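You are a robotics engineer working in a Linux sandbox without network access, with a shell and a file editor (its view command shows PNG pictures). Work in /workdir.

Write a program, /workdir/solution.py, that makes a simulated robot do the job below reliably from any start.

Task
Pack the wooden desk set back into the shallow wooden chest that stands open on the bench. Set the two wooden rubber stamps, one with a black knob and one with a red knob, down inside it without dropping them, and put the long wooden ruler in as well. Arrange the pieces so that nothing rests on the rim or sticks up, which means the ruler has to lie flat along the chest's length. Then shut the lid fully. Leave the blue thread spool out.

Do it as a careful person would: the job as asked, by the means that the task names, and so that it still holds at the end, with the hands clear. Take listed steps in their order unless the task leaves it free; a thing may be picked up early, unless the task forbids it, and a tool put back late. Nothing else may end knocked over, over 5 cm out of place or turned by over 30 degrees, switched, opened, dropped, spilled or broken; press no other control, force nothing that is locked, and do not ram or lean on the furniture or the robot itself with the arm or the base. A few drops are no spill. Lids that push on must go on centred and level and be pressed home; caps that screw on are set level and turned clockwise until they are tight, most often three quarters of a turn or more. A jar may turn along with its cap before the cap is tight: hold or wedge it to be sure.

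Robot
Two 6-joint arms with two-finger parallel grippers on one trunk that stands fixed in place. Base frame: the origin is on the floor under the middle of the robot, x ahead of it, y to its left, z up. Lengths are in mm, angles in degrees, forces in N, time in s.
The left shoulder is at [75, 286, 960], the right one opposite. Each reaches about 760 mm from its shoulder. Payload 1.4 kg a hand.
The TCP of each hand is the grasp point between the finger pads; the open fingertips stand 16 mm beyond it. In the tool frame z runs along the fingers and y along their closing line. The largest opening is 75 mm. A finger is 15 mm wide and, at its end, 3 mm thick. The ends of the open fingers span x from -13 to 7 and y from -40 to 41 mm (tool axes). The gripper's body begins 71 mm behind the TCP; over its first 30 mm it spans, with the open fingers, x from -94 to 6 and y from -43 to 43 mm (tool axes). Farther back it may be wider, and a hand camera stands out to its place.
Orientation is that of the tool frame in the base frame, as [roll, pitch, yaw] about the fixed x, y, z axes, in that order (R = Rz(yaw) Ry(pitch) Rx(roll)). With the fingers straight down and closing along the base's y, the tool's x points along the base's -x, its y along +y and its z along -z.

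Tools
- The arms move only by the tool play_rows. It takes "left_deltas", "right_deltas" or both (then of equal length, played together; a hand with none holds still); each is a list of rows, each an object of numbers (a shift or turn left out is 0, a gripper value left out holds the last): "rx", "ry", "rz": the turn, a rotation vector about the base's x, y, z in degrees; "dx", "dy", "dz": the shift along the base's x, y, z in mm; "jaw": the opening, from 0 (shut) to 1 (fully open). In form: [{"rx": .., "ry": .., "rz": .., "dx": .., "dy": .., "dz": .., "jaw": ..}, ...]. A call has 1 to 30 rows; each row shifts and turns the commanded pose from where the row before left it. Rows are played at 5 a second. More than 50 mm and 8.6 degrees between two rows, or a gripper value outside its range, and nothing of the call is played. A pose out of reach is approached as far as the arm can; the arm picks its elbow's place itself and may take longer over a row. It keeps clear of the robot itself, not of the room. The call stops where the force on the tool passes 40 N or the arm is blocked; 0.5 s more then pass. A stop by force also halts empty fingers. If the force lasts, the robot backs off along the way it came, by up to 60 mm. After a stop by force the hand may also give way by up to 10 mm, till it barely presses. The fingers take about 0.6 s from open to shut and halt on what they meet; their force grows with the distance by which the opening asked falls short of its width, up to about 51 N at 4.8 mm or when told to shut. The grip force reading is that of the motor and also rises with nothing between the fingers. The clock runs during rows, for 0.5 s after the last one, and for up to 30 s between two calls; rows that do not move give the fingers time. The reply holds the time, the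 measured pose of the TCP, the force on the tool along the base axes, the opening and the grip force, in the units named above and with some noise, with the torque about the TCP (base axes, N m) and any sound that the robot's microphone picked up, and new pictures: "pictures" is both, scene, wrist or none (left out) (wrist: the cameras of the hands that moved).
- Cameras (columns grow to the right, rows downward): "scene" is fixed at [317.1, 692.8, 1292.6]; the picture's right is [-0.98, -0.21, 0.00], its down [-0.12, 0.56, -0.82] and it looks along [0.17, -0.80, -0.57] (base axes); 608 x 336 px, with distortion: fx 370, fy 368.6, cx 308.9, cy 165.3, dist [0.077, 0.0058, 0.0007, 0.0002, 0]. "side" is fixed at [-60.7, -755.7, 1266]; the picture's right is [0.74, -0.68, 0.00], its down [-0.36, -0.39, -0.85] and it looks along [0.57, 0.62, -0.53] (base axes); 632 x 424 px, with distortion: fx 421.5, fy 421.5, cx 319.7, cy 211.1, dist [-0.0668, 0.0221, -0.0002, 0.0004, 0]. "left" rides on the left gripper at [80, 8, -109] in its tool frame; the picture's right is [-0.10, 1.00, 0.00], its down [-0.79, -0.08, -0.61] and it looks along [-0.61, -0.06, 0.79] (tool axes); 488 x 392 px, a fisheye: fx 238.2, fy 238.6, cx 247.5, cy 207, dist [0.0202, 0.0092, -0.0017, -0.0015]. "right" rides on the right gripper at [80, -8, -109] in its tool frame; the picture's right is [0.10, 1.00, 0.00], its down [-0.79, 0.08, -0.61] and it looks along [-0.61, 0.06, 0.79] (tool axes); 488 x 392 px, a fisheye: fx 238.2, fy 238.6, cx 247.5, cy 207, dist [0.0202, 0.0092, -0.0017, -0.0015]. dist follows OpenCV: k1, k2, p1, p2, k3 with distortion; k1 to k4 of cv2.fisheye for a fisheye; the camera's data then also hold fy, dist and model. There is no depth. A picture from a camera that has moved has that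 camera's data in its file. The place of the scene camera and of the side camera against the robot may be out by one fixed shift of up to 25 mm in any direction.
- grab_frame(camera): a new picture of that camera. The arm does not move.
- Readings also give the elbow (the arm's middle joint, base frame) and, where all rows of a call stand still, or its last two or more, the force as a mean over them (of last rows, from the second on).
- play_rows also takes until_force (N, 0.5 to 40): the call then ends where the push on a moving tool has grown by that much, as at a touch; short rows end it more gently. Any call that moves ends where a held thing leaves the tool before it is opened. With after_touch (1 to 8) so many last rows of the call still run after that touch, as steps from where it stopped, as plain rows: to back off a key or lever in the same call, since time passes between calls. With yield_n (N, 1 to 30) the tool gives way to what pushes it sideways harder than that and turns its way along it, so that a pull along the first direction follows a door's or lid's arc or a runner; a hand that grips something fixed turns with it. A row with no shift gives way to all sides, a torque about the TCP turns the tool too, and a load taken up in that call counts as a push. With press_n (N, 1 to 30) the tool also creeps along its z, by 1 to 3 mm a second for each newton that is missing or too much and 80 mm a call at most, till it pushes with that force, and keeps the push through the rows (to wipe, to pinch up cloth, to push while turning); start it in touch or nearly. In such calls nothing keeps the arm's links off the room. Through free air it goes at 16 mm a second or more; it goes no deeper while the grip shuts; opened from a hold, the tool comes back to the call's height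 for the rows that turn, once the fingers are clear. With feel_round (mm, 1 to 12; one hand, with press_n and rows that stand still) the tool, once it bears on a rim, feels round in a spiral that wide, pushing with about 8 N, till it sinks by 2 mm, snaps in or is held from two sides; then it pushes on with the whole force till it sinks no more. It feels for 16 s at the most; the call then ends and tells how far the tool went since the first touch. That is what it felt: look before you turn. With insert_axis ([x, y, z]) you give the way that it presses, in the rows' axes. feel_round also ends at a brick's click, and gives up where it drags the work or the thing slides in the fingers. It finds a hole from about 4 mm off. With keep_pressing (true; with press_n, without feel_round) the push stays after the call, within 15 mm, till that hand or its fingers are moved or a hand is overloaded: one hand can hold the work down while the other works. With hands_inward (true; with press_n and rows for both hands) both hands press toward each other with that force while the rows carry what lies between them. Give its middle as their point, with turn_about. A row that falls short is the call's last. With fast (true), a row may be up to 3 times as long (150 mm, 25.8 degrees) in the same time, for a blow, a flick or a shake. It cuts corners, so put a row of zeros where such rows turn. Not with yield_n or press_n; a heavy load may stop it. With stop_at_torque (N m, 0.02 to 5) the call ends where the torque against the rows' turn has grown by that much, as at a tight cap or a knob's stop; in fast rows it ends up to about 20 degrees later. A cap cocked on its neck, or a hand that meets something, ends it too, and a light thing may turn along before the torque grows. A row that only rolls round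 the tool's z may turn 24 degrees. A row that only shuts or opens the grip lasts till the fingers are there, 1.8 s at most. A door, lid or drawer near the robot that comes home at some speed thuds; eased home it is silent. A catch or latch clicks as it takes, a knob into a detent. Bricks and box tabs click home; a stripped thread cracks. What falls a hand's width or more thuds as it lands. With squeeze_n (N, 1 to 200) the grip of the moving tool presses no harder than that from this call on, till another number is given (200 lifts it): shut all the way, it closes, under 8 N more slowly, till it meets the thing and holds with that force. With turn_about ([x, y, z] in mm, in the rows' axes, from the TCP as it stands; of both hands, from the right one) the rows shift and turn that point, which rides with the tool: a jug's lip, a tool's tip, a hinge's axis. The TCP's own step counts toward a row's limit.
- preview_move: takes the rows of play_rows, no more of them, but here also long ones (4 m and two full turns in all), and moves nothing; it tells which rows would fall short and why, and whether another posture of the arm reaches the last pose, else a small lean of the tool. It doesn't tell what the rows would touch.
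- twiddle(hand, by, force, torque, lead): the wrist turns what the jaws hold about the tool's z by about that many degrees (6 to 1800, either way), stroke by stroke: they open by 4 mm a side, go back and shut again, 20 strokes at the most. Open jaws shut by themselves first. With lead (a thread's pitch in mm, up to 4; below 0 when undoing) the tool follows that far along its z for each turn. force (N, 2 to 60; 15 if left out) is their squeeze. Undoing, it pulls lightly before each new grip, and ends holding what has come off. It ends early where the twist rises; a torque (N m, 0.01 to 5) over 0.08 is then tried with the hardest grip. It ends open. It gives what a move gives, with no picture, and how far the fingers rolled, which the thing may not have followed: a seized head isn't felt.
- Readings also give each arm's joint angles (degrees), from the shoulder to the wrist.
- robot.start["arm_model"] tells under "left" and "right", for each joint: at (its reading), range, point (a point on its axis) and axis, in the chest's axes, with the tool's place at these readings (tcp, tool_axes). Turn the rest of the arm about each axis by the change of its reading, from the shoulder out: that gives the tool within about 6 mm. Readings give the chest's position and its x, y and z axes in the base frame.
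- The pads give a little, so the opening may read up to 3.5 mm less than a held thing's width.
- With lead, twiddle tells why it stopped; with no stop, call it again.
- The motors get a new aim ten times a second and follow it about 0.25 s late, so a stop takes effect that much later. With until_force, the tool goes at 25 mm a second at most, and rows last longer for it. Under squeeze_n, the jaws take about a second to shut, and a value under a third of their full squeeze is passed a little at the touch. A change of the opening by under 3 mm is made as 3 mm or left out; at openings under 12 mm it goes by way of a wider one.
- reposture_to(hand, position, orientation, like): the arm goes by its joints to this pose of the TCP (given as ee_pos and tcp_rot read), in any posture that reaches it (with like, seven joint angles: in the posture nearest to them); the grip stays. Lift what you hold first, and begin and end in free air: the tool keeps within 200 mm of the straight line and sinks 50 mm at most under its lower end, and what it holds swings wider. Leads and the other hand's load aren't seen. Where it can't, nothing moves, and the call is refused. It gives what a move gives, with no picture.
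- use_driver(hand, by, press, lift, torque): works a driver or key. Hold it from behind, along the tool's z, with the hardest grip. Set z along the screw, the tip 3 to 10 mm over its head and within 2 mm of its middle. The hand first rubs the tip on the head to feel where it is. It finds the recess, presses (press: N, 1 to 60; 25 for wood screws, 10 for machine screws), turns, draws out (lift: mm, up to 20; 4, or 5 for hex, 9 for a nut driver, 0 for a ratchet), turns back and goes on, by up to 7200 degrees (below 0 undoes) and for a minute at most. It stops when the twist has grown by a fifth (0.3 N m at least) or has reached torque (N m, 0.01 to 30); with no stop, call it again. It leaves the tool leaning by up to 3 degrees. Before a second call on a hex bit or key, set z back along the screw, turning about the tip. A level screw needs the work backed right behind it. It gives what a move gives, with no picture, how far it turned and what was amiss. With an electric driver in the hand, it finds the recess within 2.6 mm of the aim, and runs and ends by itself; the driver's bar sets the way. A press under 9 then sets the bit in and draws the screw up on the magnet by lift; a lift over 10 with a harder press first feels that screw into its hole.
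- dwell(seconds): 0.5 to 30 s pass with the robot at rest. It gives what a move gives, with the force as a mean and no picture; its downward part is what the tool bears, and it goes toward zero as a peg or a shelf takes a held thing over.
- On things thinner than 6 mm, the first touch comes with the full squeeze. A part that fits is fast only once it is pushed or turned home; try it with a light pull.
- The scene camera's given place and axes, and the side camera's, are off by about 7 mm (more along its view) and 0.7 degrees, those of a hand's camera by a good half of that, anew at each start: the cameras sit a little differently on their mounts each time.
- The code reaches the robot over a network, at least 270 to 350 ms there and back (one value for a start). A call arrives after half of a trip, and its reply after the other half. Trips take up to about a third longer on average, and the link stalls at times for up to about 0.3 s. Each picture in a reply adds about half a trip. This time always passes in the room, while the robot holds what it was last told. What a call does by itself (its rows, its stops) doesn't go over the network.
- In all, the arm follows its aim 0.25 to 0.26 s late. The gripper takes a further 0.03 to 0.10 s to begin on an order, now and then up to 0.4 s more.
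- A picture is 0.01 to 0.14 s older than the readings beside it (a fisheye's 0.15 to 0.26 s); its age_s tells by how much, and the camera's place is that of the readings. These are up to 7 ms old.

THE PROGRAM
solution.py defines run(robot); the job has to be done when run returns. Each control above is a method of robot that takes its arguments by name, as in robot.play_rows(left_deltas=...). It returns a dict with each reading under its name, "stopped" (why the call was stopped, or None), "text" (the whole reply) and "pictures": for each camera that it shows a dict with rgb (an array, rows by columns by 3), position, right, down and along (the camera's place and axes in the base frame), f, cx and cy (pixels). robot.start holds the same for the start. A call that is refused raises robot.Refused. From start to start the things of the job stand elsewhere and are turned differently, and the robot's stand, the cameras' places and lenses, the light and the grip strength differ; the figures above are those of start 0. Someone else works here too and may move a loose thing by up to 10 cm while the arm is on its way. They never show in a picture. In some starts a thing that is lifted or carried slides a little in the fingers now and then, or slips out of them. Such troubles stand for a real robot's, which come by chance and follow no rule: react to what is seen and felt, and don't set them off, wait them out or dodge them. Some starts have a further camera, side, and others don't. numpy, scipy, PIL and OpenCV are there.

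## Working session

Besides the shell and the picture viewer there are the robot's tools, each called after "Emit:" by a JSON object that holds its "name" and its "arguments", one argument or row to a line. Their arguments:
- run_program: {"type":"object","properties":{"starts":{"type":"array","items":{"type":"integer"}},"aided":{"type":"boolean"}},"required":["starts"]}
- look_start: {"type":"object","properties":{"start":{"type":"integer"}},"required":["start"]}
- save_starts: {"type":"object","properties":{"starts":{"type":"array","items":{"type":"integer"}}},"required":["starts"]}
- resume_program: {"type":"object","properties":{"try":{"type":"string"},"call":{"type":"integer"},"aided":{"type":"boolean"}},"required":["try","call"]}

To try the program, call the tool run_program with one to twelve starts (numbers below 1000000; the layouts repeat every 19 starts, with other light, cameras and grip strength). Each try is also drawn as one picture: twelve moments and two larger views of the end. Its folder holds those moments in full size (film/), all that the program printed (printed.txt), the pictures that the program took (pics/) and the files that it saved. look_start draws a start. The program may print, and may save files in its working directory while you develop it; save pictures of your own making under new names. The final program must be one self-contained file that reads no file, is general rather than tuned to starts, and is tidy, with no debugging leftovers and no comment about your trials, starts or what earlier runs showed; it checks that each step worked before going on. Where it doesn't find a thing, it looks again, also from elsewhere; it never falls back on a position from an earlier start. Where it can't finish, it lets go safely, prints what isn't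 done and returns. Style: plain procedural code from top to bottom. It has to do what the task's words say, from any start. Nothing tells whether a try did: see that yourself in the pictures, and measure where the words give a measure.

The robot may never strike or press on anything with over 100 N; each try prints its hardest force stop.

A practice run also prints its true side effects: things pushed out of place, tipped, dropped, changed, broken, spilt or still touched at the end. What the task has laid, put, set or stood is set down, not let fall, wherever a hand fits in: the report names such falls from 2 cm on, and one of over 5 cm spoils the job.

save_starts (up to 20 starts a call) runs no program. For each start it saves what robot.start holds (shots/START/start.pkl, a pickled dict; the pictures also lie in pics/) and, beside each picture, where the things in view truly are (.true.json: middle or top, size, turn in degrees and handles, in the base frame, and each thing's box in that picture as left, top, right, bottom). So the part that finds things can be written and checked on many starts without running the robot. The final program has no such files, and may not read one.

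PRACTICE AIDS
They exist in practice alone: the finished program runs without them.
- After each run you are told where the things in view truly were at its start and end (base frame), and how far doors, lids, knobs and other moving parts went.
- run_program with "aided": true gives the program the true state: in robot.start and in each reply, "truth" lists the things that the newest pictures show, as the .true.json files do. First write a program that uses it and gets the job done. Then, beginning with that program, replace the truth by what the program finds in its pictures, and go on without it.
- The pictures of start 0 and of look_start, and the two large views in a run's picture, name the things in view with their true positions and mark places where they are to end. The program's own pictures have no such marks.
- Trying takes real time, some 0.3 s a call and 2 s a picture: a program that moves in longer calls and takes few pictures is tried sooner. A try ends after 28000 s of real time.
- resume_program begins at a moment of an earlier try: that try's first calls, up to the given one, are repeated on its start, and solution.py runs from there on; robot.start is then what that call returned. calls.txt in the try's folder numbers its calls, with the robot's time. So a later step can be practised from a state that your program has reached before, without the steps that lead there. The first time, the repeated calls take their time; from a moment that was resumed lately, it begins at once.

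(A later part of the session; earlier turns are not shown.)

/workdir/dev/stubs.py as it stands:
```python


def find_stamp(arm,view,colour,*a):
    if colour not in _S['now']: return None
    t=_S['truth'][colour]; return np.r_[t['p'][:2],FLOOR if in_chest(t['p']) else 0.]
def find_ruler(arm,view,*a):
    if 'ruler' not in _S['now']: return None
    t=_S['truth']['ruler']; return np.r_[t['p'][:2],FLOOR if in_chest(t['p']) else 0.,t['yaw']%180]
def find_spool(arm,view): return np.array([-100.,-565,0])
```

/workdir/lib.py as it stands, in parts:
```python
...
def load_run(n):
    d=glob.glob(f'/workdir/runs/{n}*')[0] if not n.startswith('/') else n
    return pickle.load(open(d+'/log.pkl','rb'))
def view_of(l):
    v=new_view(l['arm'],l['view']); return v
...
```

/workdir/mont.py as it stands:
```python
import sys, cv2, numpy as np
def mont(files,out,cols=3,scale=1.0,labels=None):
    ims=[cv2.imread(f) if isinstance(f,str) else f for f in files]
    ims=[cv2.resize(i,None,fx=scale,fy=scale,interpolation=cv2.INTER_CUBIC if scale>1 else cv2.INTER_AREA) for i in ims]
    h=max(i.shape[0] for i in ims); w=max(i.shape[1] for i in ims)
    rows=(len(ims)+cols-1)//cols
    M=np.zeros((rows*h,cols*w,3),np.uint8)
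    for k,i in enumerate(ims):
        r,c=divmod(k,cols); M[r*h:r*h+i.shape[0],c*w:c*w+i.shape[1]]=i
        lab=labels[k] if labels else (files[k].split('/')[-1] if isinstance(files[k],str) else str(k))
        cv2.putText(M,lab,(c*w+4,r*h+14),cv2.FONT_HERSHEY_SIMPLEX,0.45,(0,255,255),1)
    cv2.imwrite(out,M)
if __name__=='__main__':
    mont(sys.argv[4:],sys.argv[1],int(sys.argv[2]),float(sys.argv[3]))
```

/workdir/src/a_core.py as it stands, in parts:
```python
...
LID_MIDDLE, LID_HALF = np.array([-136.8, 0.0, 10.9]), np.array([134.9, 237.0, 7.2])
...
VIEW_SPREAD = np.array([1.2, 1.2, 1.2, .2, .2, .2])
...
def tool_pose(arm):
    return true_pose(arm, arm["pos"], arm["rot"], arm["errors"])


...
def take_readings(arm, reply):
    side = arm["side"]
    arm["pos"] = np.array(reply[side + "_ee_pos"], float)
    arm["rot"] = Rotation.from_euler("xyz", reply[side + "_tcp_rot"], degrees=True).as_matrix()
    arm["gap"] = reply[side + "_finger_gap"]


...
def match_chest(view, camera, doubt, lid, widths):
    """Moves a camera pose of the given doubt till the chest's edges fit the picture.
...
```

View /workdir/v/m.png

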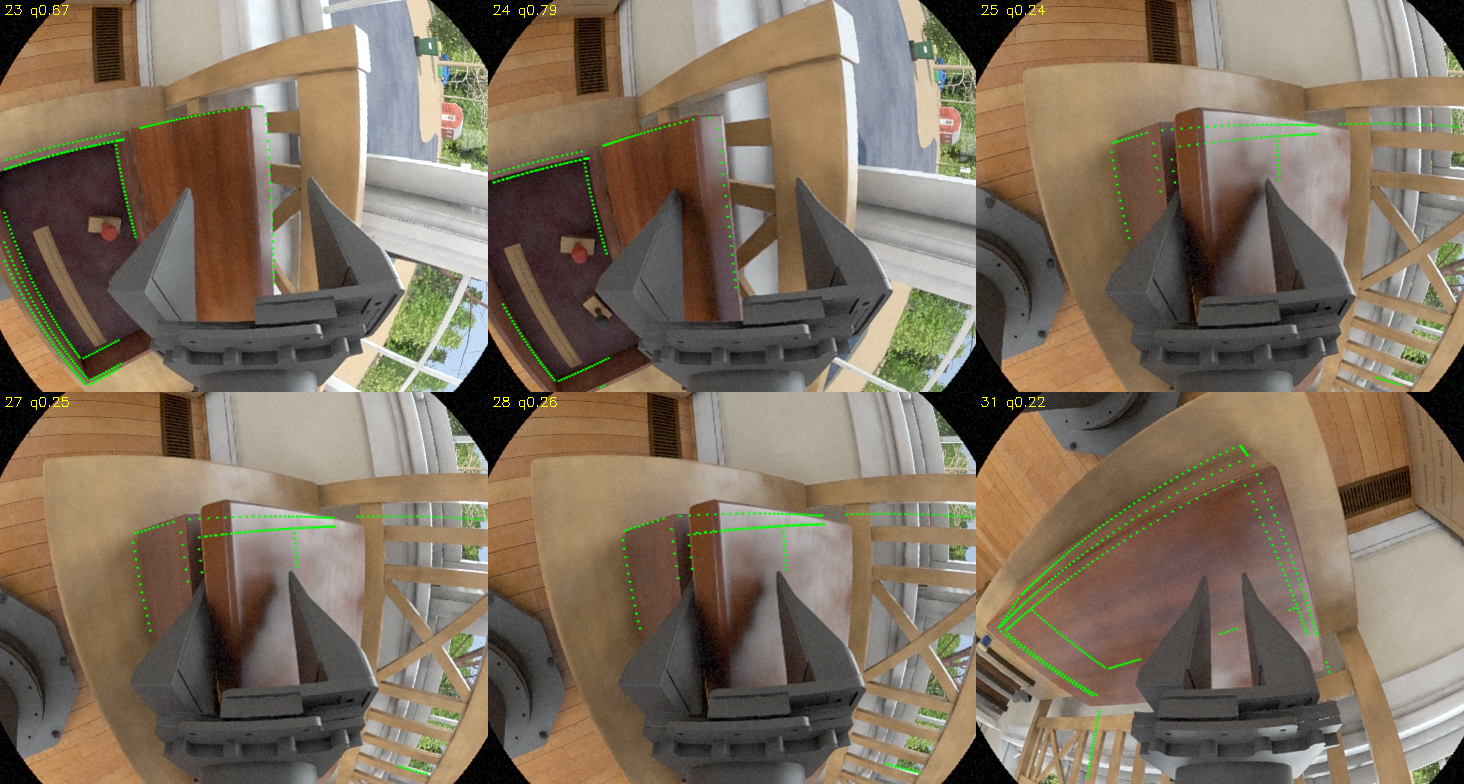

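```bash
cd /workdir && python3 -c "
from lib import *
R=load_run('012_start6'); arm=dict(R['looks'][23]['arm'])
for i in range(87,103):
    n,k,r=R['log'][i]; take_readings(arm,r); p,Q=tool_pose(arm)
    T=[(e.get('top') or e.get('centre'),e.get('yaw'),e.get('now')) for e in r.get('truth',[]) if 'chest' in e['name']]
    print(i+1,p,Q[:,2]*10,r['left_ft_force'],r['left_joint angles'],T)
"; grep -c CHEST runs/012_start*/trace.txt; grep -m1 CHEST runs/012_start5/trace.txt | cut -c1-60
cat > t17.py <<'EOF'
from lib import *
import lib
Ls=[]
for run,idx in (('012_start12',(23,24)),('012_start0',(31,32)),('012_start7',range(35)),('012_start2',range(45)),('010_start1',(36,37,0,1,2,3,4,5))):
    L=load_run(run)['looks']; Ls+=[L[i] for i in idx if L[i]['caller'] in('lower_lid','shut_lid','look_at') and L[i]['truth'].get('lid')==92 and L[i]['view']['quality']>0.55]
print(len(Ls)); Vs=[view_of(l) for l in Ls]
def score():
    return np.mean([match_chest(v,v['camera'],np.diag((2*VIEW_SPREAD)**2),92,(2,1.5,1,.8))[2] for v in Vs])
for h in (7.2,9,11,13):
    out=[]
    for dx in (-2,0,2):
        LID_HALF[:]=[134.9+dx/2,237,h]; LID_MIDDLE[0]=-136.8-dx/2; out.append('%.4f'%score())
    print(h,out)
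EOF
python3 t17.py
```

```text
88 [-185.4  349.8  526.7] [  0.1   0.3 -10. ] [0.5, 0.3, -0.3] [-6.5, -1.5, 0.0, 107.5, 74.3, 90.1, -6.2] [([440.0, -15.0, 468.0], -90.0, None), ([593.0, -15.0, 681.0], None, 92.0)]
89 [ 85.6 176.8 409. ] [ 6.9  2.9 -6.6] [-6.0, 3.4, 3.0] [30.8, 42.3, 0.0, 93.8, 11.0, 125.5, -64.6] [([440.0, -15.0, 468.0], -90.0, None), ([593.0, -15.0, 681.0], None, 92.0), ([440.0, -15.0, 499.0], -90.0, None)]
90 [ 85.5 176.5 409.1] [ 6.9  2.9 -6.6] [-3.3, 1.2, 2.0] [30.8, 42.3, 0.0, 93.8, 11.1, 125.5, -64.6] [([440.0, -15.0, 468.0], -90.0, None), ([593.0, -15.0, 681.0], None, 92.0), ([440.0, -15.0, 499.0], -90.0, None)]
91 [138.3 178.1 391.9] [ 6.5  3.5 -6.8] [-13.5, 5.4, 2.3] [28.1, 55.9, 0.0, 72.2, 21.6, 125.8, -68.6] [([440.0, -15.0, 468.0], -90.0, None), ([593.0, -15.0, 681.0], None, 92.0), ([440.0, -15.0, 499.0], -90.0, None)]
92 [139.2 181.6 386.4] [ 6.4  3.5 -6.8] [-11.0, -1.0, 3.8] [27.6, 56.5, 0.0, 72.2, 21.3, 125.6, -68.9] [([440.0, -15.0, 468.0], -90.0, None), ([593.0, -15.0, 681.0], None, 92.0), ([440.0, -15.0, 499.0], -90.0, None)]
93 [143.8 187.  385.1] [ 6.4  3.5 -6.8] [-8.2, -0.9, 2.3] [26.9, 56.8, 0.0, 72.0, 20.3, 125.2, -68.8] [([443.0, -13.0, 468.0], -91.0, None), ([596.0, -15.0, 681.0], None, 92.0), ([443.0, -13.0, 499.0], -91.0, None)]
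94 [145.7 186.4 386.8] [ 6.5  3.5 -6.7] [-3.0, -3.1, 1.1] [26.8, 56.8, 0.0, 72.0, 19.5, 125.3, -68.8] [([444.0, -13.0, 468.0], -91.0, None), ([598.0, -15.0, 681.0], None, 92.0), ([444.0, -13.0, 499.0], -91.0, None)]
95 [146.7 186.5 387. ] [ 6.6  3.4 -6.7] [-17.8, 6.3, 1.3] [26.8, 56.9, 0.0, 71.9, 19.3, 125.3, -68.8] [([445.0, -12.0, 468.0], -91.0, None), ([598.0, -15.0, 681.0], None, 92.0), ([445.0, -12.0, 499.0], -91.0, None)]
96 [148.6 186.1 389.3] [ 6.6  3.4 -6.7] [-11.8, 3.3, 0.4] [26.8, 56.9, 0.0, 71.4, 19.5, 125.3, -68.7] [([446.0, -12.0, 468.0], -91.0, None), ([599.0, -16.0, 681.0], None, 92.0), ([446.0, -12.0, 499.0], -91.0, None)]
97 [148.6 186.1 389.4] [ 6.6  3.4 -6.7] [-10.2, 1.6, 0.0] [26.8, 56.9, 0.0, 71.4, 19.5, 125.3, -68.7] [([446.0, -12.0, 468.0], -91.0, None), ([599.0, -16.0, 681.0], None, 92.0), ([446.0, -12.0, 499.0], -91.0, None)]
98 [155.6 187.3 351.1] [ 6.9  3.5 -6.3] [-7.8, 1.3, 3.0] [26.6, 62.1, 0.0, 72.6, 10.0, 126.5, -69.2] [([453.0, -9.0, 468.0], -93.0, None), ([606.0, -16.0, 681.0], None, 92.0), ([453.0, -9.0, 499.0], -93.0, None)]
99 [155.3 186.1 347.9] [ 6.9  3.4 -6.4] [-2.3, -1.3, 3.3] [26.5, 62.2, 0.0, 72.8, 9.8, 125.6, -69.4] [([453.0, -9.0, 468.0], -93.0, None), ([606.0, -16.0, 681.0], None, 92.0), ([453.0, -9.0, 499.0], -93.0, None)]
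100 [155.2 185.4 343.5] [ 6.9  3.3 -6.5] [-8.3, 1.6, 2.1] [26.5, 62.7, 0.0, 72.6, 9.7, 125.2, -69.3] [([453.0, -9.0, 468.0], -93.0, None), ([606.0, -16.0, 681.0], None, 92.0), ([453.0, -9.0, 499.0], -93.0, None)]
101 [155.1 186.  339.5] [ 6.8  3.3 -6.5] [-3.0, -0.4, 2.2] [26.4, 63.1, 0.0, 72.6, 9.5, 124.9, -69.3] [([453.0, -9.0, 468.0], -93.0, None), ([606.0, -16.0, 681.0], None, 92.0), ([453.0, -9.0, 499.0], -93.0, None)]
102 [151.7 186.6 337.3] [ 6.7  3.3 -6.6] [0.1, -0.1, 1.2] [26.5, 63.1, 0.0, 72.7, 10.5, 124.9, -69.3] [([453.0, -9.0, 468.0], -93.0, None), ([606.0, -16.0, 681.0], None, 92.0), ([453.0, -9.0, 499.0], -93.0, None)]
103 [140.7 186.5 337.4] [ 6.7  3.4 -6.6] [7.6, -3.2, -1.7] [27.1, 61.2, 0.0, 76.7, 8.9, 125.5, -69.2] [([453.0, -9.0, 468.0], -93.0, None), ([601.0, -16.0, 681.0], None, 90.0), ([453.0, -9.0, 499.0], -93.0, None)]
runs/012_start0/trace.txt:0
runs/012_start12/trace.txt:0
runs/012_start2/trace.txt:0
runs/012_start5/trace.txt:8
runs/012_start6/trace.txt:9
runs/012_start7/trace.txt:0
[129 211.4]   look#25 left [-114.6  185.4  122.7] q 0.37 inn
32
7.2 ['0.6844', '0.6902', '0.6914']
9 ['0.6839', '0.6911', '0.6947']
11 ['0.6790', '0.6860', '0.6855']
13 ['0.6680', '0.6732', '0.6694']
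```

```bash
cd /workdir && cat build.sh && wc -l src/*.py dev/*.py && cat src/a_core.py
```

```text
#!/bin/bash
# build.sh final | dev | stub
cd /workdir
cat src/[a-z]_*.py > solution.py
[ "$1" = final ] && exit
[ "$1" = stub ] && cat dev/stubs.py >> solution.py
echo "_TRACE=[n for n in 'plan_stamp pick_stamp set_stamp plan_ruler hover_over_ruler drag_ruler pinch_ruler lay_ruler search plan_fork press_lid find_chest find_fingertips $2'.split() if n in globals()]" >> solution.py
cat dev/log.py >> solution.py
  342 src/a_core.py
   77 src/b_find.py
  118 src/c_move.py
  347 src/e_job.py
   68 dev/log.py
    9 dev/stubs.py
  961 total
"""Pack two rubber stamps and a ruler into the open chest, then shut its lid.

Places are given in the chest's frame: the origin lies on the bench under the
middle of the chest, x points to the hinge, y along the chest's length, z up.
The arms' readings are some degrees off, so every picture of a hand camera is
matched to the chest's edges and corrects a model of that arm.
"""
import itertools

import cv2
import numpy as np
from scipy.spatial.transform import Rotation

X, Y, Z = np.eye(3)

# The chest: half its outer depth and length, and the heights of rim and floor.
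HALF_X, HALF_Y, WALL, RIM, FLOOR = 134.3, 235.6, 12.4, 87.0, 13.5
HINGE = np.array([137.0, 0.0, 89.0])
LID_MIDDLE, LID_HALF = np.array([-136.8, 0.0, 10.9]), np.array([134.9, 237.0, 7.2])
LID_OPEN = 92.0

# The arm's links, and the longest stretch from shoulder to wrist that is used.
UPPER_ARM, FOREARM, WRIST_LINK, STRETCH = 264.0, 252.3, 74.0, 503.0
WRIST_IN_TOOL = np.array([-43.9, 0.0, -166.5])
FULL_GAP, TIP = 75.0, 16.0

# The front edge of the plate that carries the arms, in the robot's base frame.
TABLE_EDGE, TABLE_HEIGHT = 140.0, 880.0

# The model of an arm's errors: six joint offsets, the chest's place, and the
# shift and turn of the camera on its mount. These are their spreads.
ERROR_SPREAD = np.array([4, .5, .5, 3, 3, 3, 40, 40, 40, 3.5, 3.5, 3.5, .4, .4, .4])
VIEW_SPREAD = np.array([1.2, 1.2, 1.2, .2, .2, .2])
SEARCHES, GOOD_MATCH = ((8, 5, 3, 2, 1.5, 1), (4, 3, 2, 1.5, 1), (2, 1.5, 1)), 0.5

# A stamp, the ruler, and the height at which a hand and its load clear them and the rim.
KNOB_HEIGHT, KNOB_RADIUS, STAMP_HEIGHT = 60.0, 13.7, 75.0
RULER_LENGTH, RULER_WIDTH = 312.0, 34.0
CLEAR_HEIGHT = 175.0
COLOURS = ("black", "red")

# Openings for taking a stamp and the ruler, and how far the soft arm is sent into the bench.
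STAMP_GAP, RULER_GAP, PRESS = 56.0, 54.0, 12.0

# The stamps end along the hinge side, the ruler along the front with room at its end.
STAMP_SPOTS = ((55, -160), (55, -70), (55, 70), (55, 160))
RELAY_SPOTS = ((-50, -140), (-50, -50))
END_ROOM = 12.0

# Beside the chest: how far the hands may go along the bench, and where the ruler is drawn to.
WORK_END, DRAG_Y = -675.0, -402.0

# How deep the lid's edge lies between the fingers, and with how much play.
BITE, SLACK = 22.0, 11.0


# ------------------------------------------------------------------ geometry

def turn(vector):
    return Rotation.from_rotvec(vector, degrees=True).as_matrix()


def turn_vector(matrix):
    return Rotation.from_matrix(matrix).as_rotvec(degrees=True)


def unit(vectors):
    return vectors / (np.linalg.norm(vectors, axis=-1, keepdims=True) + 1e-12)


def pointing(yaw, lean, roll=0.0):
    """Tool axes for fingers that lean out of the vertical toward the heading yaw."""
    return turn(yaw * Z) @ turn(roll * X) @ turn(-lean * Y) @ np.diag([-1.0, 1.0, -1.0])


def chest_boxes(lid):
    """Four walls, the floor and the lid, each as (middle, half size, axes)."""
    level = np.eye(3)
    boxes = []
    for s in (-1, 1):
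        boxes.append(([s * (HALF_X - WALL / 2), 0, RIM / 2], [WALL / 2, HALF_Y, RIM / 2], level))
        boxes.append(([0, s * (HALF_Y - WALL / 2), RIM / 2], [HALF_X, WALL / 2, RIM / 2], level))
    boxes.append(([0, 0, FLOOR / 2], [HALF_X, HALF_Y, FLOOR / 2], level))
    boxes.append((HINGE + turn(lid * Y) @ LID_MIDDLE, LID_HALF, turn(lid * Y)))
    return boxes


def first_hit(origin, rays, boxes):
    """How far each ray runs till it meets a box, and which box that is (-1: none)."""
    nearest, which = np.full(len(rays), 1e6), np.full(len(rays), -1)
    for i, (middle, half, axes) in enumerate(boxes):
        start, way = (origin - middle) @ axes, rays @ axes + 1e-12
        low, high = (-np.array(half) - start) / way, (half - start) / way
        enter, leave = np.minimum(low, high).max(1), np.maximum(low, high).min(1)
        hit = (enter <= leave) & (enter > 0) & (enter < nearest)
        nearest[hit], which[hit] = enter[hit], i
    return nearest, which


# ------------------------------------------------------------------ arm model

def posture(arm, pos, rot):
    """Joint axes as (point, axis), stretch, and wrist pitch and roll for a pose as read."""
    wrist = pos + rot @ WRIST_IN_TOOL
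    out = unit((wrist - arm["base"]) * [1, 1, 0])
    across = np.cross(Z, out)
    last_link = unit(rot[:, 2] - across * (across @ rot[:, 2]))
    shoulder, joint4 = arm["base"] + 20 * out, wrist - WRIST_LINK * last_link
    stretch = np.linalg.norm(joint4 - shoulder)
    cosine = (UPPER_ARM ** 2 + stretch ** 2 - FOREARM ** 2) / (2 * UPPER_ARM * stretch)
    bend = np.degrees(np.arccos(np.clip(cosine, -1, 1)))
    elbow = shoulder + UPPER_ARM * turn(-bend * across) @ unit(joint4 - shoulder)
    fore, axis5 = unit(joint4 - elbow), np.cross(across, last_link)
    pitch = np.degrees(np.arctan2(np.cross(fore, last_link) @ across, fore @ last_link)) - 13.7
    roll = np.degrees(np.arctan2(np.cross(axis5, rot[:, 0]) @ rot[:, 2], axis5 @ rot[:, 0]))
    axes = [(arm["base"], Z), (shoulder, across), (elbow, across), (joint4, across),
            (wrist, axis5), (wrist, rot[:, 2])]
    return axes, stretch, pitch, roll


def true_pose(arm, pos, rot, errors):
    """The pose in the chest's frame for a pose as read."""
    for (point, axis), offset in zip(posture(arm, pos, rot)[0][::-1], errors[5::-1]):
        joint = turn(offset * axis)
        pos, rot = point + joint @ (pos - point), joint @ rot
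    return pos + errors[6:9], rot


def read_pose(arm, pos, rot):
    """The pose as read that truly brings the tool to this pose in the chest's frame."""
    heading = turn(-arm["errors"][0] * Z)
    aim_pos = arm["base"] + heading @ (pos - arm["errors"][6:9] - arm["base"])
    aim_rot = heading @ rot
    for _ in range(4):
        got_pos, got_rot = true_pose(arm, aim_pos, aim_rot, arm["errors"])
        aim_pos, aim_rot = aim_pos + heading @ (pos - got_pos), aim_rot @ got_rot.T @ rot
    return aim_pos, aim_rot


def strain(arm, pos, rot):
    """How far a pose lies beyond what the arm does with ease; below 0 it is reachable."""
    axes, stretch, pitch, roll = posture(arm, *read_pose(arm, pos, rot))
    forearm = np.linspace(axes[2][0], axes[3][0], 12)
    to_table = np.hypot((forearm[:, 0] - TABLE_EDGE).clip(0), (np.abs(forearm[:, 2] - TABLE_HEIGHT) - 20).clip(0))
    return max(stretch - STRETCH, abs(pitch) - 83, abs(roll) - 113, 70 - to_table.min(), 95 - to_table[-1])


def tool_pose(arm):
    return true_pose(arm, arm["pos"], arm["rot"], arm["errors"])


def mounted(arm, errors):
    """The camera's place and axes in the tool frame."""
    return arm["mount"][0] + errors[9:12], turn(errors[12:15]) @ arm["mount"][1]


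def camera_pose(arm, errors):
    pos, rot = true_pose(arm, arm["pos"], arm["rot"], errors)
    place, axes = mounted(arm, errors)
    return pos + rot @ place, rot @ axes


def take_readings(arm, reply):
    side = arm["side"]
    arm["pos"] = np.array(reply[side + "_ee_pos"], float)
    arm["rot"] = Rotation.from_euler("xyz", reply[side + "_tcp_rot"], degrees=True).as_matrix()
    arm["gap"] = reply[side + "_finger_gap"]


def new_arm(robot, side):
    start = robot.start
    base = np.array(start["arm_model"][side]["point"][0]) * [1, 1, 0] + start["chest position"]
    arm = {"robot": robot, "side": side, "base": base, "tips_found": False,
           "errors": np.zeros(15), "doubt": np.diag(ERROR_SPREAD ** 2)}
    take_readings(arm, start)
    picture = start["pictures"][side]
    axes = np.array([picture["right"], picture["down"], picture["along"]]).T
    arm["mount"] = ((picture["position"] - arm["pos"]) @ arm["rot"],
                    turn(turn_vector(arm["rot"].T @ axes)))
    return arm


# ------------------------------------------------------------------ pictures

def project(picture, camera, points):
    """Pixels of points in a fisheye picture."""
    local = (points - camera[0]) @ camera[1]
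    off_axis = np.hypot(local[..., 0], local[..., 1]) + 1e-9
    angle = np.arctan2(off_axis, local[..., 2])
    scale = angle * np.polyval([*picture["dist"][::-1], 1], angle ** 2) / off_axis
    return (local[..., :2] * scale[..., None] * [picture["f"], picture["fy"]]
            + [picture["cx"], picture["cy"]])


def pixel_rays(picture, camera, pixels):
    flat = (pixels - [picture["cx"], picture["cy"]]) / [picture["f"], picture["fy"]]
    angle = radius = np.linalg.norm(flat, axis=-1, keepdims=True)
    for _ in range(5):
        angle = radius / np.polyval([*picture["dist"][::-1], 1], angle ** 2)
    return np.concatenate([np.sin(angle) * unit(flat), np.cos(angle)], -1) @ camera[1].T


def sample(image, pixels):
    """Values of an image at a two-dimensional array of pixels; 0 outside it."""
    return cv2.remap(image, pixels.astype(np.float32), None, cv2.INTER_LINEAR)


def hand_outline(gap):
    """Corner points of the two fingers and of the gripper's body, in the tool frame."""
    sections = ((TIP, -3, 4, 2.5), (0, -13, 6, 4.5), (-15, -22, 7, 10), (-45, -50, 7, 23), (-71, -80, 7, 27))
    fingers = [[(x, s * y, z) for z, back, front, thick in sections for x in (back, front)
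                for y in (gap / 2, gap / 2 + thick)] for s in (-1, 1)]
    body = list(itertools.product((-94, 8), (-43, 43), (-66, -130)))
    return [np.array(part, float) for part in (*fingers, body)]


def free_pixels(arm, picture):
    """1 where the picture shows the room, 0 on the hand itself and outside the lens."""
    free = np.zeros(picture["rgb"].shape[:2], np.uint8)
    cv2.circle(free, (round(picture["cx"]), round(picture["cy"])), 258, 1, -1)
    for part in hand_outline(arm["gap"]):
        pixels = project(picture, mounted(arm, arm["errors"]), part)
        cv2.fillConvexPoly(free, cv2.convexHull(pixels.astype(np.int32)), 0)
    return cv2.erode(free, np.ones((9, 9), np.uint8), borderValue=0).astype(np.float32)


def edge_points(lid):
    """Points along the edges of chest and lid, with the edges' directions."""
    outer = ([0, 0, RIM / 2], [HALF_X, HALF_Y, RIM / 2], np.eye(3))
    hollow = ([0, 0, (RIM + FLOOR) / 2], [HALF_X - WALL, HALF_Y - WALL, (RIM - FLOOR) / 2], np.eye(3))
    points, ways = [], []
    for middle, half, axes in (outer, hollow, chest_boxes(lid)[-1]):
        for k, s, t in itertools.product(range(3), (-1, 1), (-1, 1)):
            for along in np.linspace(-1, 1, int(half[k] / 4) + 2)[1:-1]:
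                points.append(middle + axes @ (np.roll([along, s, t], k) * half))
                ways.append(axes[:, k])
    points, ways = np.array(points), np.array(ways)
    off_hinge = np.linalg.norm((points - HINGE) * [1, 0, 1], axis=1) > 20
    return points[off_hinge], ways[off_hinge]


OUTSIDE, WOOD, VELVET, RIM_TOP = range(4)


def visible_edges(view, camera, lid):
    """Edge points in sight: points, pixels, normals and the surfaces on both sides."""
    points, ways = edge_points(lid)
    boxes = chest_boxes(lid)
    pixels = project(view, camera, points)
    normals = unit(project(view, camera, points + ways) - pixels)[:, ::-1] * [1, -1]
    sides = []
    for s in (-0.7, 0.7):
        rays = pixel_rays(view, camera, pixels + s * normals)
        far, box = first_hit(camera[0], rays, boxes)
        on_top = camera[0][2] + far * rays[:, 2] > RIM - 0.01
        sides.append(np.select([box < 0, box == 4, box == 5, on_top], [OUTSIDE, VELVET, WOOD, RIM_TOP], WOOD))
    hidden_by = (np.linalg.norm(points - camera[0], axis=1)
                 - first_hit(camera[0], unit(points - camera[0]), boxes)[0])
    keep = (hidden_by < 1.5) & (sides[0] != sides[1]) & (sample(view["free"], pixels[None])[0] > 0.5)
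    normals *= np.sign(sides[1] - sides[0])[:, None]
    return points[keep], pixels[keep], normals[keep], np.minimum(*sides)[keep], np.maximum(*sides)[keep]


def colour_steps(view, pixels, normals, first, second, reach):
    """Places and strengths of the steps in colour that each edge point could belong to."""
    offsets = np.arange(-reach, reach + 0.1, 0.5)
    line = pixels[:, None] + offsets[:, None] * normals[:, None]
    along = normals[:, None, ::-1] * [1, -1]
    colour = sum(sample(view["colour"], line + k * along) for k in range(-2, 3)) / 5
    before, after = (colour[:, :-4] + colour[:, 1:-3]) / 2, (colour[:, 3:-1] + colour[:, 4:]) / 2
    change = (after - before) / ((before + after).mean(2, keepdims=True) / 2 + 15)
    size = np.linalg.norm(change, axis=2)
    red, green, blue = np.log((after + 8) / (before + 8)).transpose(2, 0, 1)
    first, second = first[:, None], second[:, None]
    step = np.select(
        [(first == OUTSIDE) & (second == RIM_TOP), first == OUTSIDE, second == VELVET],
        [size * np.where(red > green, 1, 0.5), size * np.clip((red - green) / 0.05, 0, 1),
         size * np.clip((blue - red) / 0.05, 0, 1)],
        np.maximum(change.sum(2) / np.sqrt(3), 0))
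    step *= sample(view["free"], line[:, 2:-2]) > 0.5
    a, b, c = step[:, :-2], step[:, 1:-1], step[:, 2:]
    peak = (b >= a) & (b > c)
    places = offsets[3:-3] + peak * 0.25 * (a - c) / np.minimum(a - 2 * b + c, -1e-9)
    return places, peak * b ** 2 / (b ** 2 + 0.15 ** 2)


def nudged(camera, change):
    return camera[0] + change[:3], turn(change[3:]) @ camera[1]


def match_chest(view, camera, doubt, lid, widths):
    """Moves a camera pose of the given doubt till the chest's edges fit the picture.

    Returns the change, the information that the picture holds, and the share of edges found.
    """
    change, prior = np.zeros(6), np.linalg.inv(doubt)
    for width in widths:
        points, pixels, normals, first, second = visible_edges(view, nudged(camera, change), lid)
        if len(points) < 30:
            return change, np.zeros((6, 6)), 0.0
        places, strengths = colour_steps(view, pixels, normals, first, second, int(3 * width) + 5)
        slopes = np.stack([((project(view, nudged(camera, change + 0.01 * e), points) - pixels)
                            * normals).sum(1) / 0.01 for e in np.eye(6)], 1)
        begin = change
        for spread in width * np.array([1, 1, .85, .7, .7, .6, .6]):
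            misses = places - (slopes @ (change - begin))[:, None]
            pulls = strengths * np.exp(-0.5 * (misses / spread) ** 2)
            total = pulls.sum(1) + 1e-9
            found = total / (total + 0.15)
            weighted = slopes.T * found / (8 * spread ** 2)
            information = weighted @ slopes
            change = change + np.linalg.solve(
                information + prior, weighted @ ((pulls * misses).sum(1) / total) - prior @ change)
    return change, information, found.mean()


def calibrated(arm, view, lid, widths):
    """The arm with its error model corrected by this view, and how well the chest matched."""
    camera = camera_pose(arm, arm["errors"])
    slopes = []
    for e in np.eye(15):
        place, axes = camera_pose(arm, arm["errors"] + 0.01 * e)
        slopes.append(np.r_[place - camera[0], turn_vector(axes @ camera[1].T)] / 0.01)
    slopes = np.array(slopes).T
    link = arm["doubt"] @ slopes.T
    doubt = slopes @ link + np.diag(VIEW_SPREAD ** 2)
    change, information, quality = match_chest(view, camera, doubt, lid, widths)
    errors = arm["errors"] + link @ np.linalg.solve(doubt, change)
    shrink = link @ information @ np.linalg.solve(np.eye(6) + doubt @ information, link.T)
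    better = {**arm, "errors": errors, "doubt": arm["doubt"] - (shrink + shrink.T) / 2}
    return better, nudged(camera, change), quality


def new_view(arm, picture):
    return {**picture, "colour": picture["rgb"].astype(np.float32), "free": free_pixels(arm, picture)}


def hand_grey(arm, view):
    """The colour of the grey gripper, as a measure of the camera's colour cast."""
    body = np.array([[(6, y, z) for y in range(-30, 31, 4) for z in range(-70, -100, -4)]], float)
    grey = np.median(sample(view["colour"], project(view, mounted(arm, arm["errors"]), body))[0], 0)
    return grey / grey.mean()
```

```bash
cd /workdir && cat src/b_find.py src/c_move.py
```

```text
def colour_logs(arm, view, blur):
    """Logarithms of red, green and blue, freed of the camera's colour cast."""
    colour = cv2.GaussianBlur(view["colour"], (0, 0), blur) / hand_grey(arm, view)
    return np.log(colour + 4).astype(np.float32).transpose(2, 0, 1)


def on_level(camera, rays, height):
    return camera[0] + rays * ((height - camera[0][2]) / np.minimum(rays[..., 2:], -0.05))


def find_chest(arm, view):
    """Starts the arm's model from the chest's purple lining; True if the edges then match."""
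    red, green, blue = colour_logs(arm, view, 2)
    purple = ((red - green > 0.12) & (blue - green > -0.03) & (view["free"] > 0)).astype(np.uint8)
    count, labels, stats, _ = cv2.connectedComponentsWithStats(
        cv2.morphologyEx(purple, cv2.MORPH_OPEN, np.ones((5, 5))))
    if count < 2 or stats[1:, 4].max() < 1500:
        return False
    rows, columns = 3 * np.array(np.nonzero(view["free"][::3, ::3]))
    seen = labels[rows, columns] == 1 + stats[1:, 4].argmax()
    pixels = np.c_[columns, rows]

    guess = {**arm, "errors": np.r_[np.zeros(9), arm["errors"][9:]], "doubt": arm["doubt"].copy()}
    guess["doubt"][:9], guess["doubt"][:, :9] = 0, 0
    guess["doubt"][:9, :9] = np.diag(ERROR_SPREAD[:9] ** 2)
    camera = camera_pose(guess, guess["errors"])
    guess["errors"][6:9] = -camera[0] - 600 * pixel_rays(view, camera, pixels[seen].mean(0))
    for _ in range(8):
        camera = camera_pose(guess, guess["errors"])
        rays = pixel_rays(view, camera, pixels)
        expected = first_hit(camera[0], rays, chest_boxes(LID_OPEN))[1] == 4
        if expected.sum() < 20:
            return False
        got, want = (on_level(camera, rays[part], FLOOR) for part in (seen, expected))
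        spreads = [np.cov(patch[:, :2].T) for patch in (got, want)]
        angles = [np.degrees(np.arctan2(2 * s[0, 1], s[1, 1] - s[0, 0])) / 2 for s in spreads]
        scale = (np.linalg.det(spreads[1]) / np.linalg.det(spreads[0])) ** 0.25
        place = want.mean(0) + turn((angles[0] - angles[1]) * Z) @ (camera[0] - got.mean(0)) * scale
        guess["errors"][0] += angles[0] - angles[1]
        guess["errors"][6:9] += place - camera_pose(guess, guess["errors"])[0]

    tries = [calibrated(guess, view, LID_OPEN, widths)
             for widths in ((8, 5, 3, 2, 1.5, 1), (5, 3, 3, 2, 1.5, 1), (3, 3, 2, 2, 1.5, 1))]
    rough = max(tries, key=lambda result: result[2])[0]
    better, view["camera"], quality = calibrated({**rough, "doubt": guess["doubt"]}, view, LID_OPEN, (2, 1.5, 1))
    if quality > GOOD_MATCH:
        arm.update(errors=better["errors"], doubt=0.9 * better["doubt"] + 0.1 * guess["doubt"])
    return quality > GOOD_MATCH


def find_fingertips(arm, view):
    """Corrects the camera's mount by where the two grey fingertips show; True if both do."""
    red, green, _ = colour_logs(arm, view, 0.7)
    grey = np.clip(0.2 - (red - green), 0, 0.2)
    window = np.dstack(np.meshgrid(np.arange(-96, 96), np.arange(-75, 117))) / 3
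    tips, misses = [], []
    for finger in hand_outline(arm["gap"])[:2]:
        corners = project(view, mounted(arm, arm["errors"]), finger)
        pixel = corners[:4].mean(0)
        shape = np.zeros((96, 96), np.float32)
        for piece in (corners[:8], corners[4:12]):
            cv2.fillConvexPoly(shape, cv2.convexHull(np.rint((piece - pixel) * 3 + [48, 27]).astype(np.int32)), 1)
        match = cv2.matchTemplate(sample(grey, pixel + window), shape, cv2.TM_CCOEFF_NORMED)
        _, likeness, _, best = cv2.minMaxLoc(match)
        if likeness < 0.8:
            return False
        tips.append(finger[:4].mean(0))
        misses += [(best[0] - 48) / 3, (best[1] - 48) / 3]
    now = project(view, mounted(arm, arm["errors"]), np.array(tips))
    slopes = np.array([(project(view, mounted(arm, arm["errors"] + 0.01 * e), np.array(tips)) - now).ravel() / 0.01
                       for e in np.eye(15)]).T
    gain = arm["doubt"] @ slopes.T @ np.linalg.inv(slopes @ arm["doubt"] @ slopes.T + 0.8 * np.eye(4))
    arm["errors"] = arm["errors"] + gain @ misses
    arm["doubt"] = arm["doubt"] - gain @ slopes @ arm["doubt"]
    return True


# ------------------------------------------------------------------ moving

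class Unfinished(Exception):
    """A step of the job could not be done."""


def play(arm, rows, **options):
    """Plays the rows and returns the last reply; it ends early if the robot stops."""
    for first in range(0, len(rows), 30):
        reply = arm["robot"].play_rows(**{arm["side"] + "_deltas": rows[first:first + 30]}, **options)
        take_readings(arm, reply)
        if reply["stopped"]:
            break
    return reply


def rows_through(arm, poses, pace):
    """Rows that lead from the pose as it now reads through poses in the chest's frame."""
    rows, pos, rot = [], arm["pos"], arm["rot"]
    for pose in poses:
        next_pos, next_rot = read_pose(arm, *pose)
        step = np.r_[next_pos - pos, turn_vector(next_rot @ rot.T)]
        count = int(max(np.linalg.norm(step[:3]) / pace, np.linalg.norm(step[3:]) / min(pace / 3, 7))) + 1
        rows += [dict(zip(("dx", "dy", "dz", "rx", "ry", "rz"), (step / count).tolist()))] * count
        pos, rot = next_pos, next_rot
    return rows


def move(arm, pos, rot, pace=35):
    """One straight move; False if the robot stopped on the way."""
    return not play(arm, rows_through(arm, [(pos, rot)], pace))["stopped"]


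def miss(arm, pos, rot):
    """How far the tool is from a pose; a degree counts as two millimetres."""
    now_pos, now_rot = tool_pose(arm)
    return max(np.linalg.norm(now_pos - pos), 2 * np.linalg.norm(turn_vector(now_rot @ rot.T)))


def go(arm, pos, rot, within=2.0, pace=35):
    """Moves through free air and makes up for the soft joints; True if the pose is reached."""
    for _ in range(6):
        if miss(arm, pos, rot) < within:
            return True
        if not move(arm, pos, rot, pace) or miss(arm, pos, rot) > 35:
            return False
    return miss(arm, pos, rot) < 3 * within


def shift(arm, way, pace=20):
    pos, rot = tool_pose(arm)
    return move(arm, pos + way, rot, pace)


def travel(arm, pos, rot, within=6.0):
    """Goes to a pose by way of a height at which the hand and its load clear everything."""
    height = tool_pose(arm)[0][2]
    if height < CLEAR_HEIGHT - 8 and not shift(arm, (CLEAR_HEIGHT - height) * Z):
        return False
    over = np.r_[pos[:2], max(pos[2], CLEAR_HEIGHT)]
    return go(arm, over, rot, 15) and go(arm, pos, rot, within, 20)


def set_jaw(arm, gap, rows=2, squeeze=25):
    gaps = np.linspace(arm["gap"], gap, rows + 1)[1:].clip(0, FULL_GAP)
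    play(arm, [{"jaw": g / FULL_GAP} for g in gaps.tolist()], squeeze_n=squeeze)


def park(arm):
    """Takes the hand up and back to its own side."""
    side = np.sign(arm["base"][1])
    pos, rot = true_pose(arm, arm["base"] + [220, 30 * side, 20], pointing(0, 0), arm["errors"])
    if miss(arm, pos, rot) > 40:
        height = tool_pose(arm)[0][2]
        shift(arm, max(CLEAR_HEIGHT - height, 0) * Z)
        go(arm, pos, rot, 20, 45)


def look(arm, lid=LID_OPEN):
    """A picture of the hand's camera, which also corrects the arm's model."""
    reply = play(arm, [{"dx": 0.0}], pictures="wrist")
    view = new_view(arm, reply["pictures"][arm["side"]])
    if not arm["tips_found"] and arm["gap"] > FULL_GAP - 2:
        arm["tips_found"] = find_fingertips(arm, view)
    better, _, view["quality"] = max((calibrated(arm, view, lid, widths) for widths in SEARCHES),
                                     key=lambda result: result[2])
    if view["quality"] > GOOD_MATCH:
        arm.update(better)
    view["camera"] = camera_pose(arm, arm["errors"])
    return view


def hand_points(gap):
    """Points all over the fingers, the gripper's body, the wrist and the camera, in the tool frame."""
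    wrist = list(itertools.product((-90, 2), (-42, 42), (-130, -240)))
    camera = list(itertools.product((68, 106), (-27, 27), (-102, -138)))
    shares = np.linspace(0, 1, 9)[:, None, None, None]
    points = np.concatenate([(shares * part[:, None] + (1 - shares) * part).reshape(-1, 3)
                             for part in map(np.array, (*hand_outline(gap), wrist, camera))])
    return points[np.unique(np.rint(points / 5), axis=0, return_index=True)[1]]


def clearance(points, boxes):
    return min(np.linalg.norm(np.maximum(np.abs((points - middle) @ axes) - half, 0), axis=1).min()
               for middle, half, axes in boxes)


def ease(arm, pos, rot, hand, boxes):
    """The smaller of the hand's room and the arm's reach to spare at a pose, in mm."""
    spare = 8 - strain(arm, pos, rot)
    return min(spare, clearance(pos + hand @ rot.T, boxes), 25) if spare > 0 else spare


def heading_to(arm, pos):
    way = pos - true_pose(arm, arm["base"], pointing(0, 0), arm["errors"] * (np.arange(15) > 5))[0]
    return np.degrees(np.arctan2(way[1], way[0]))
```

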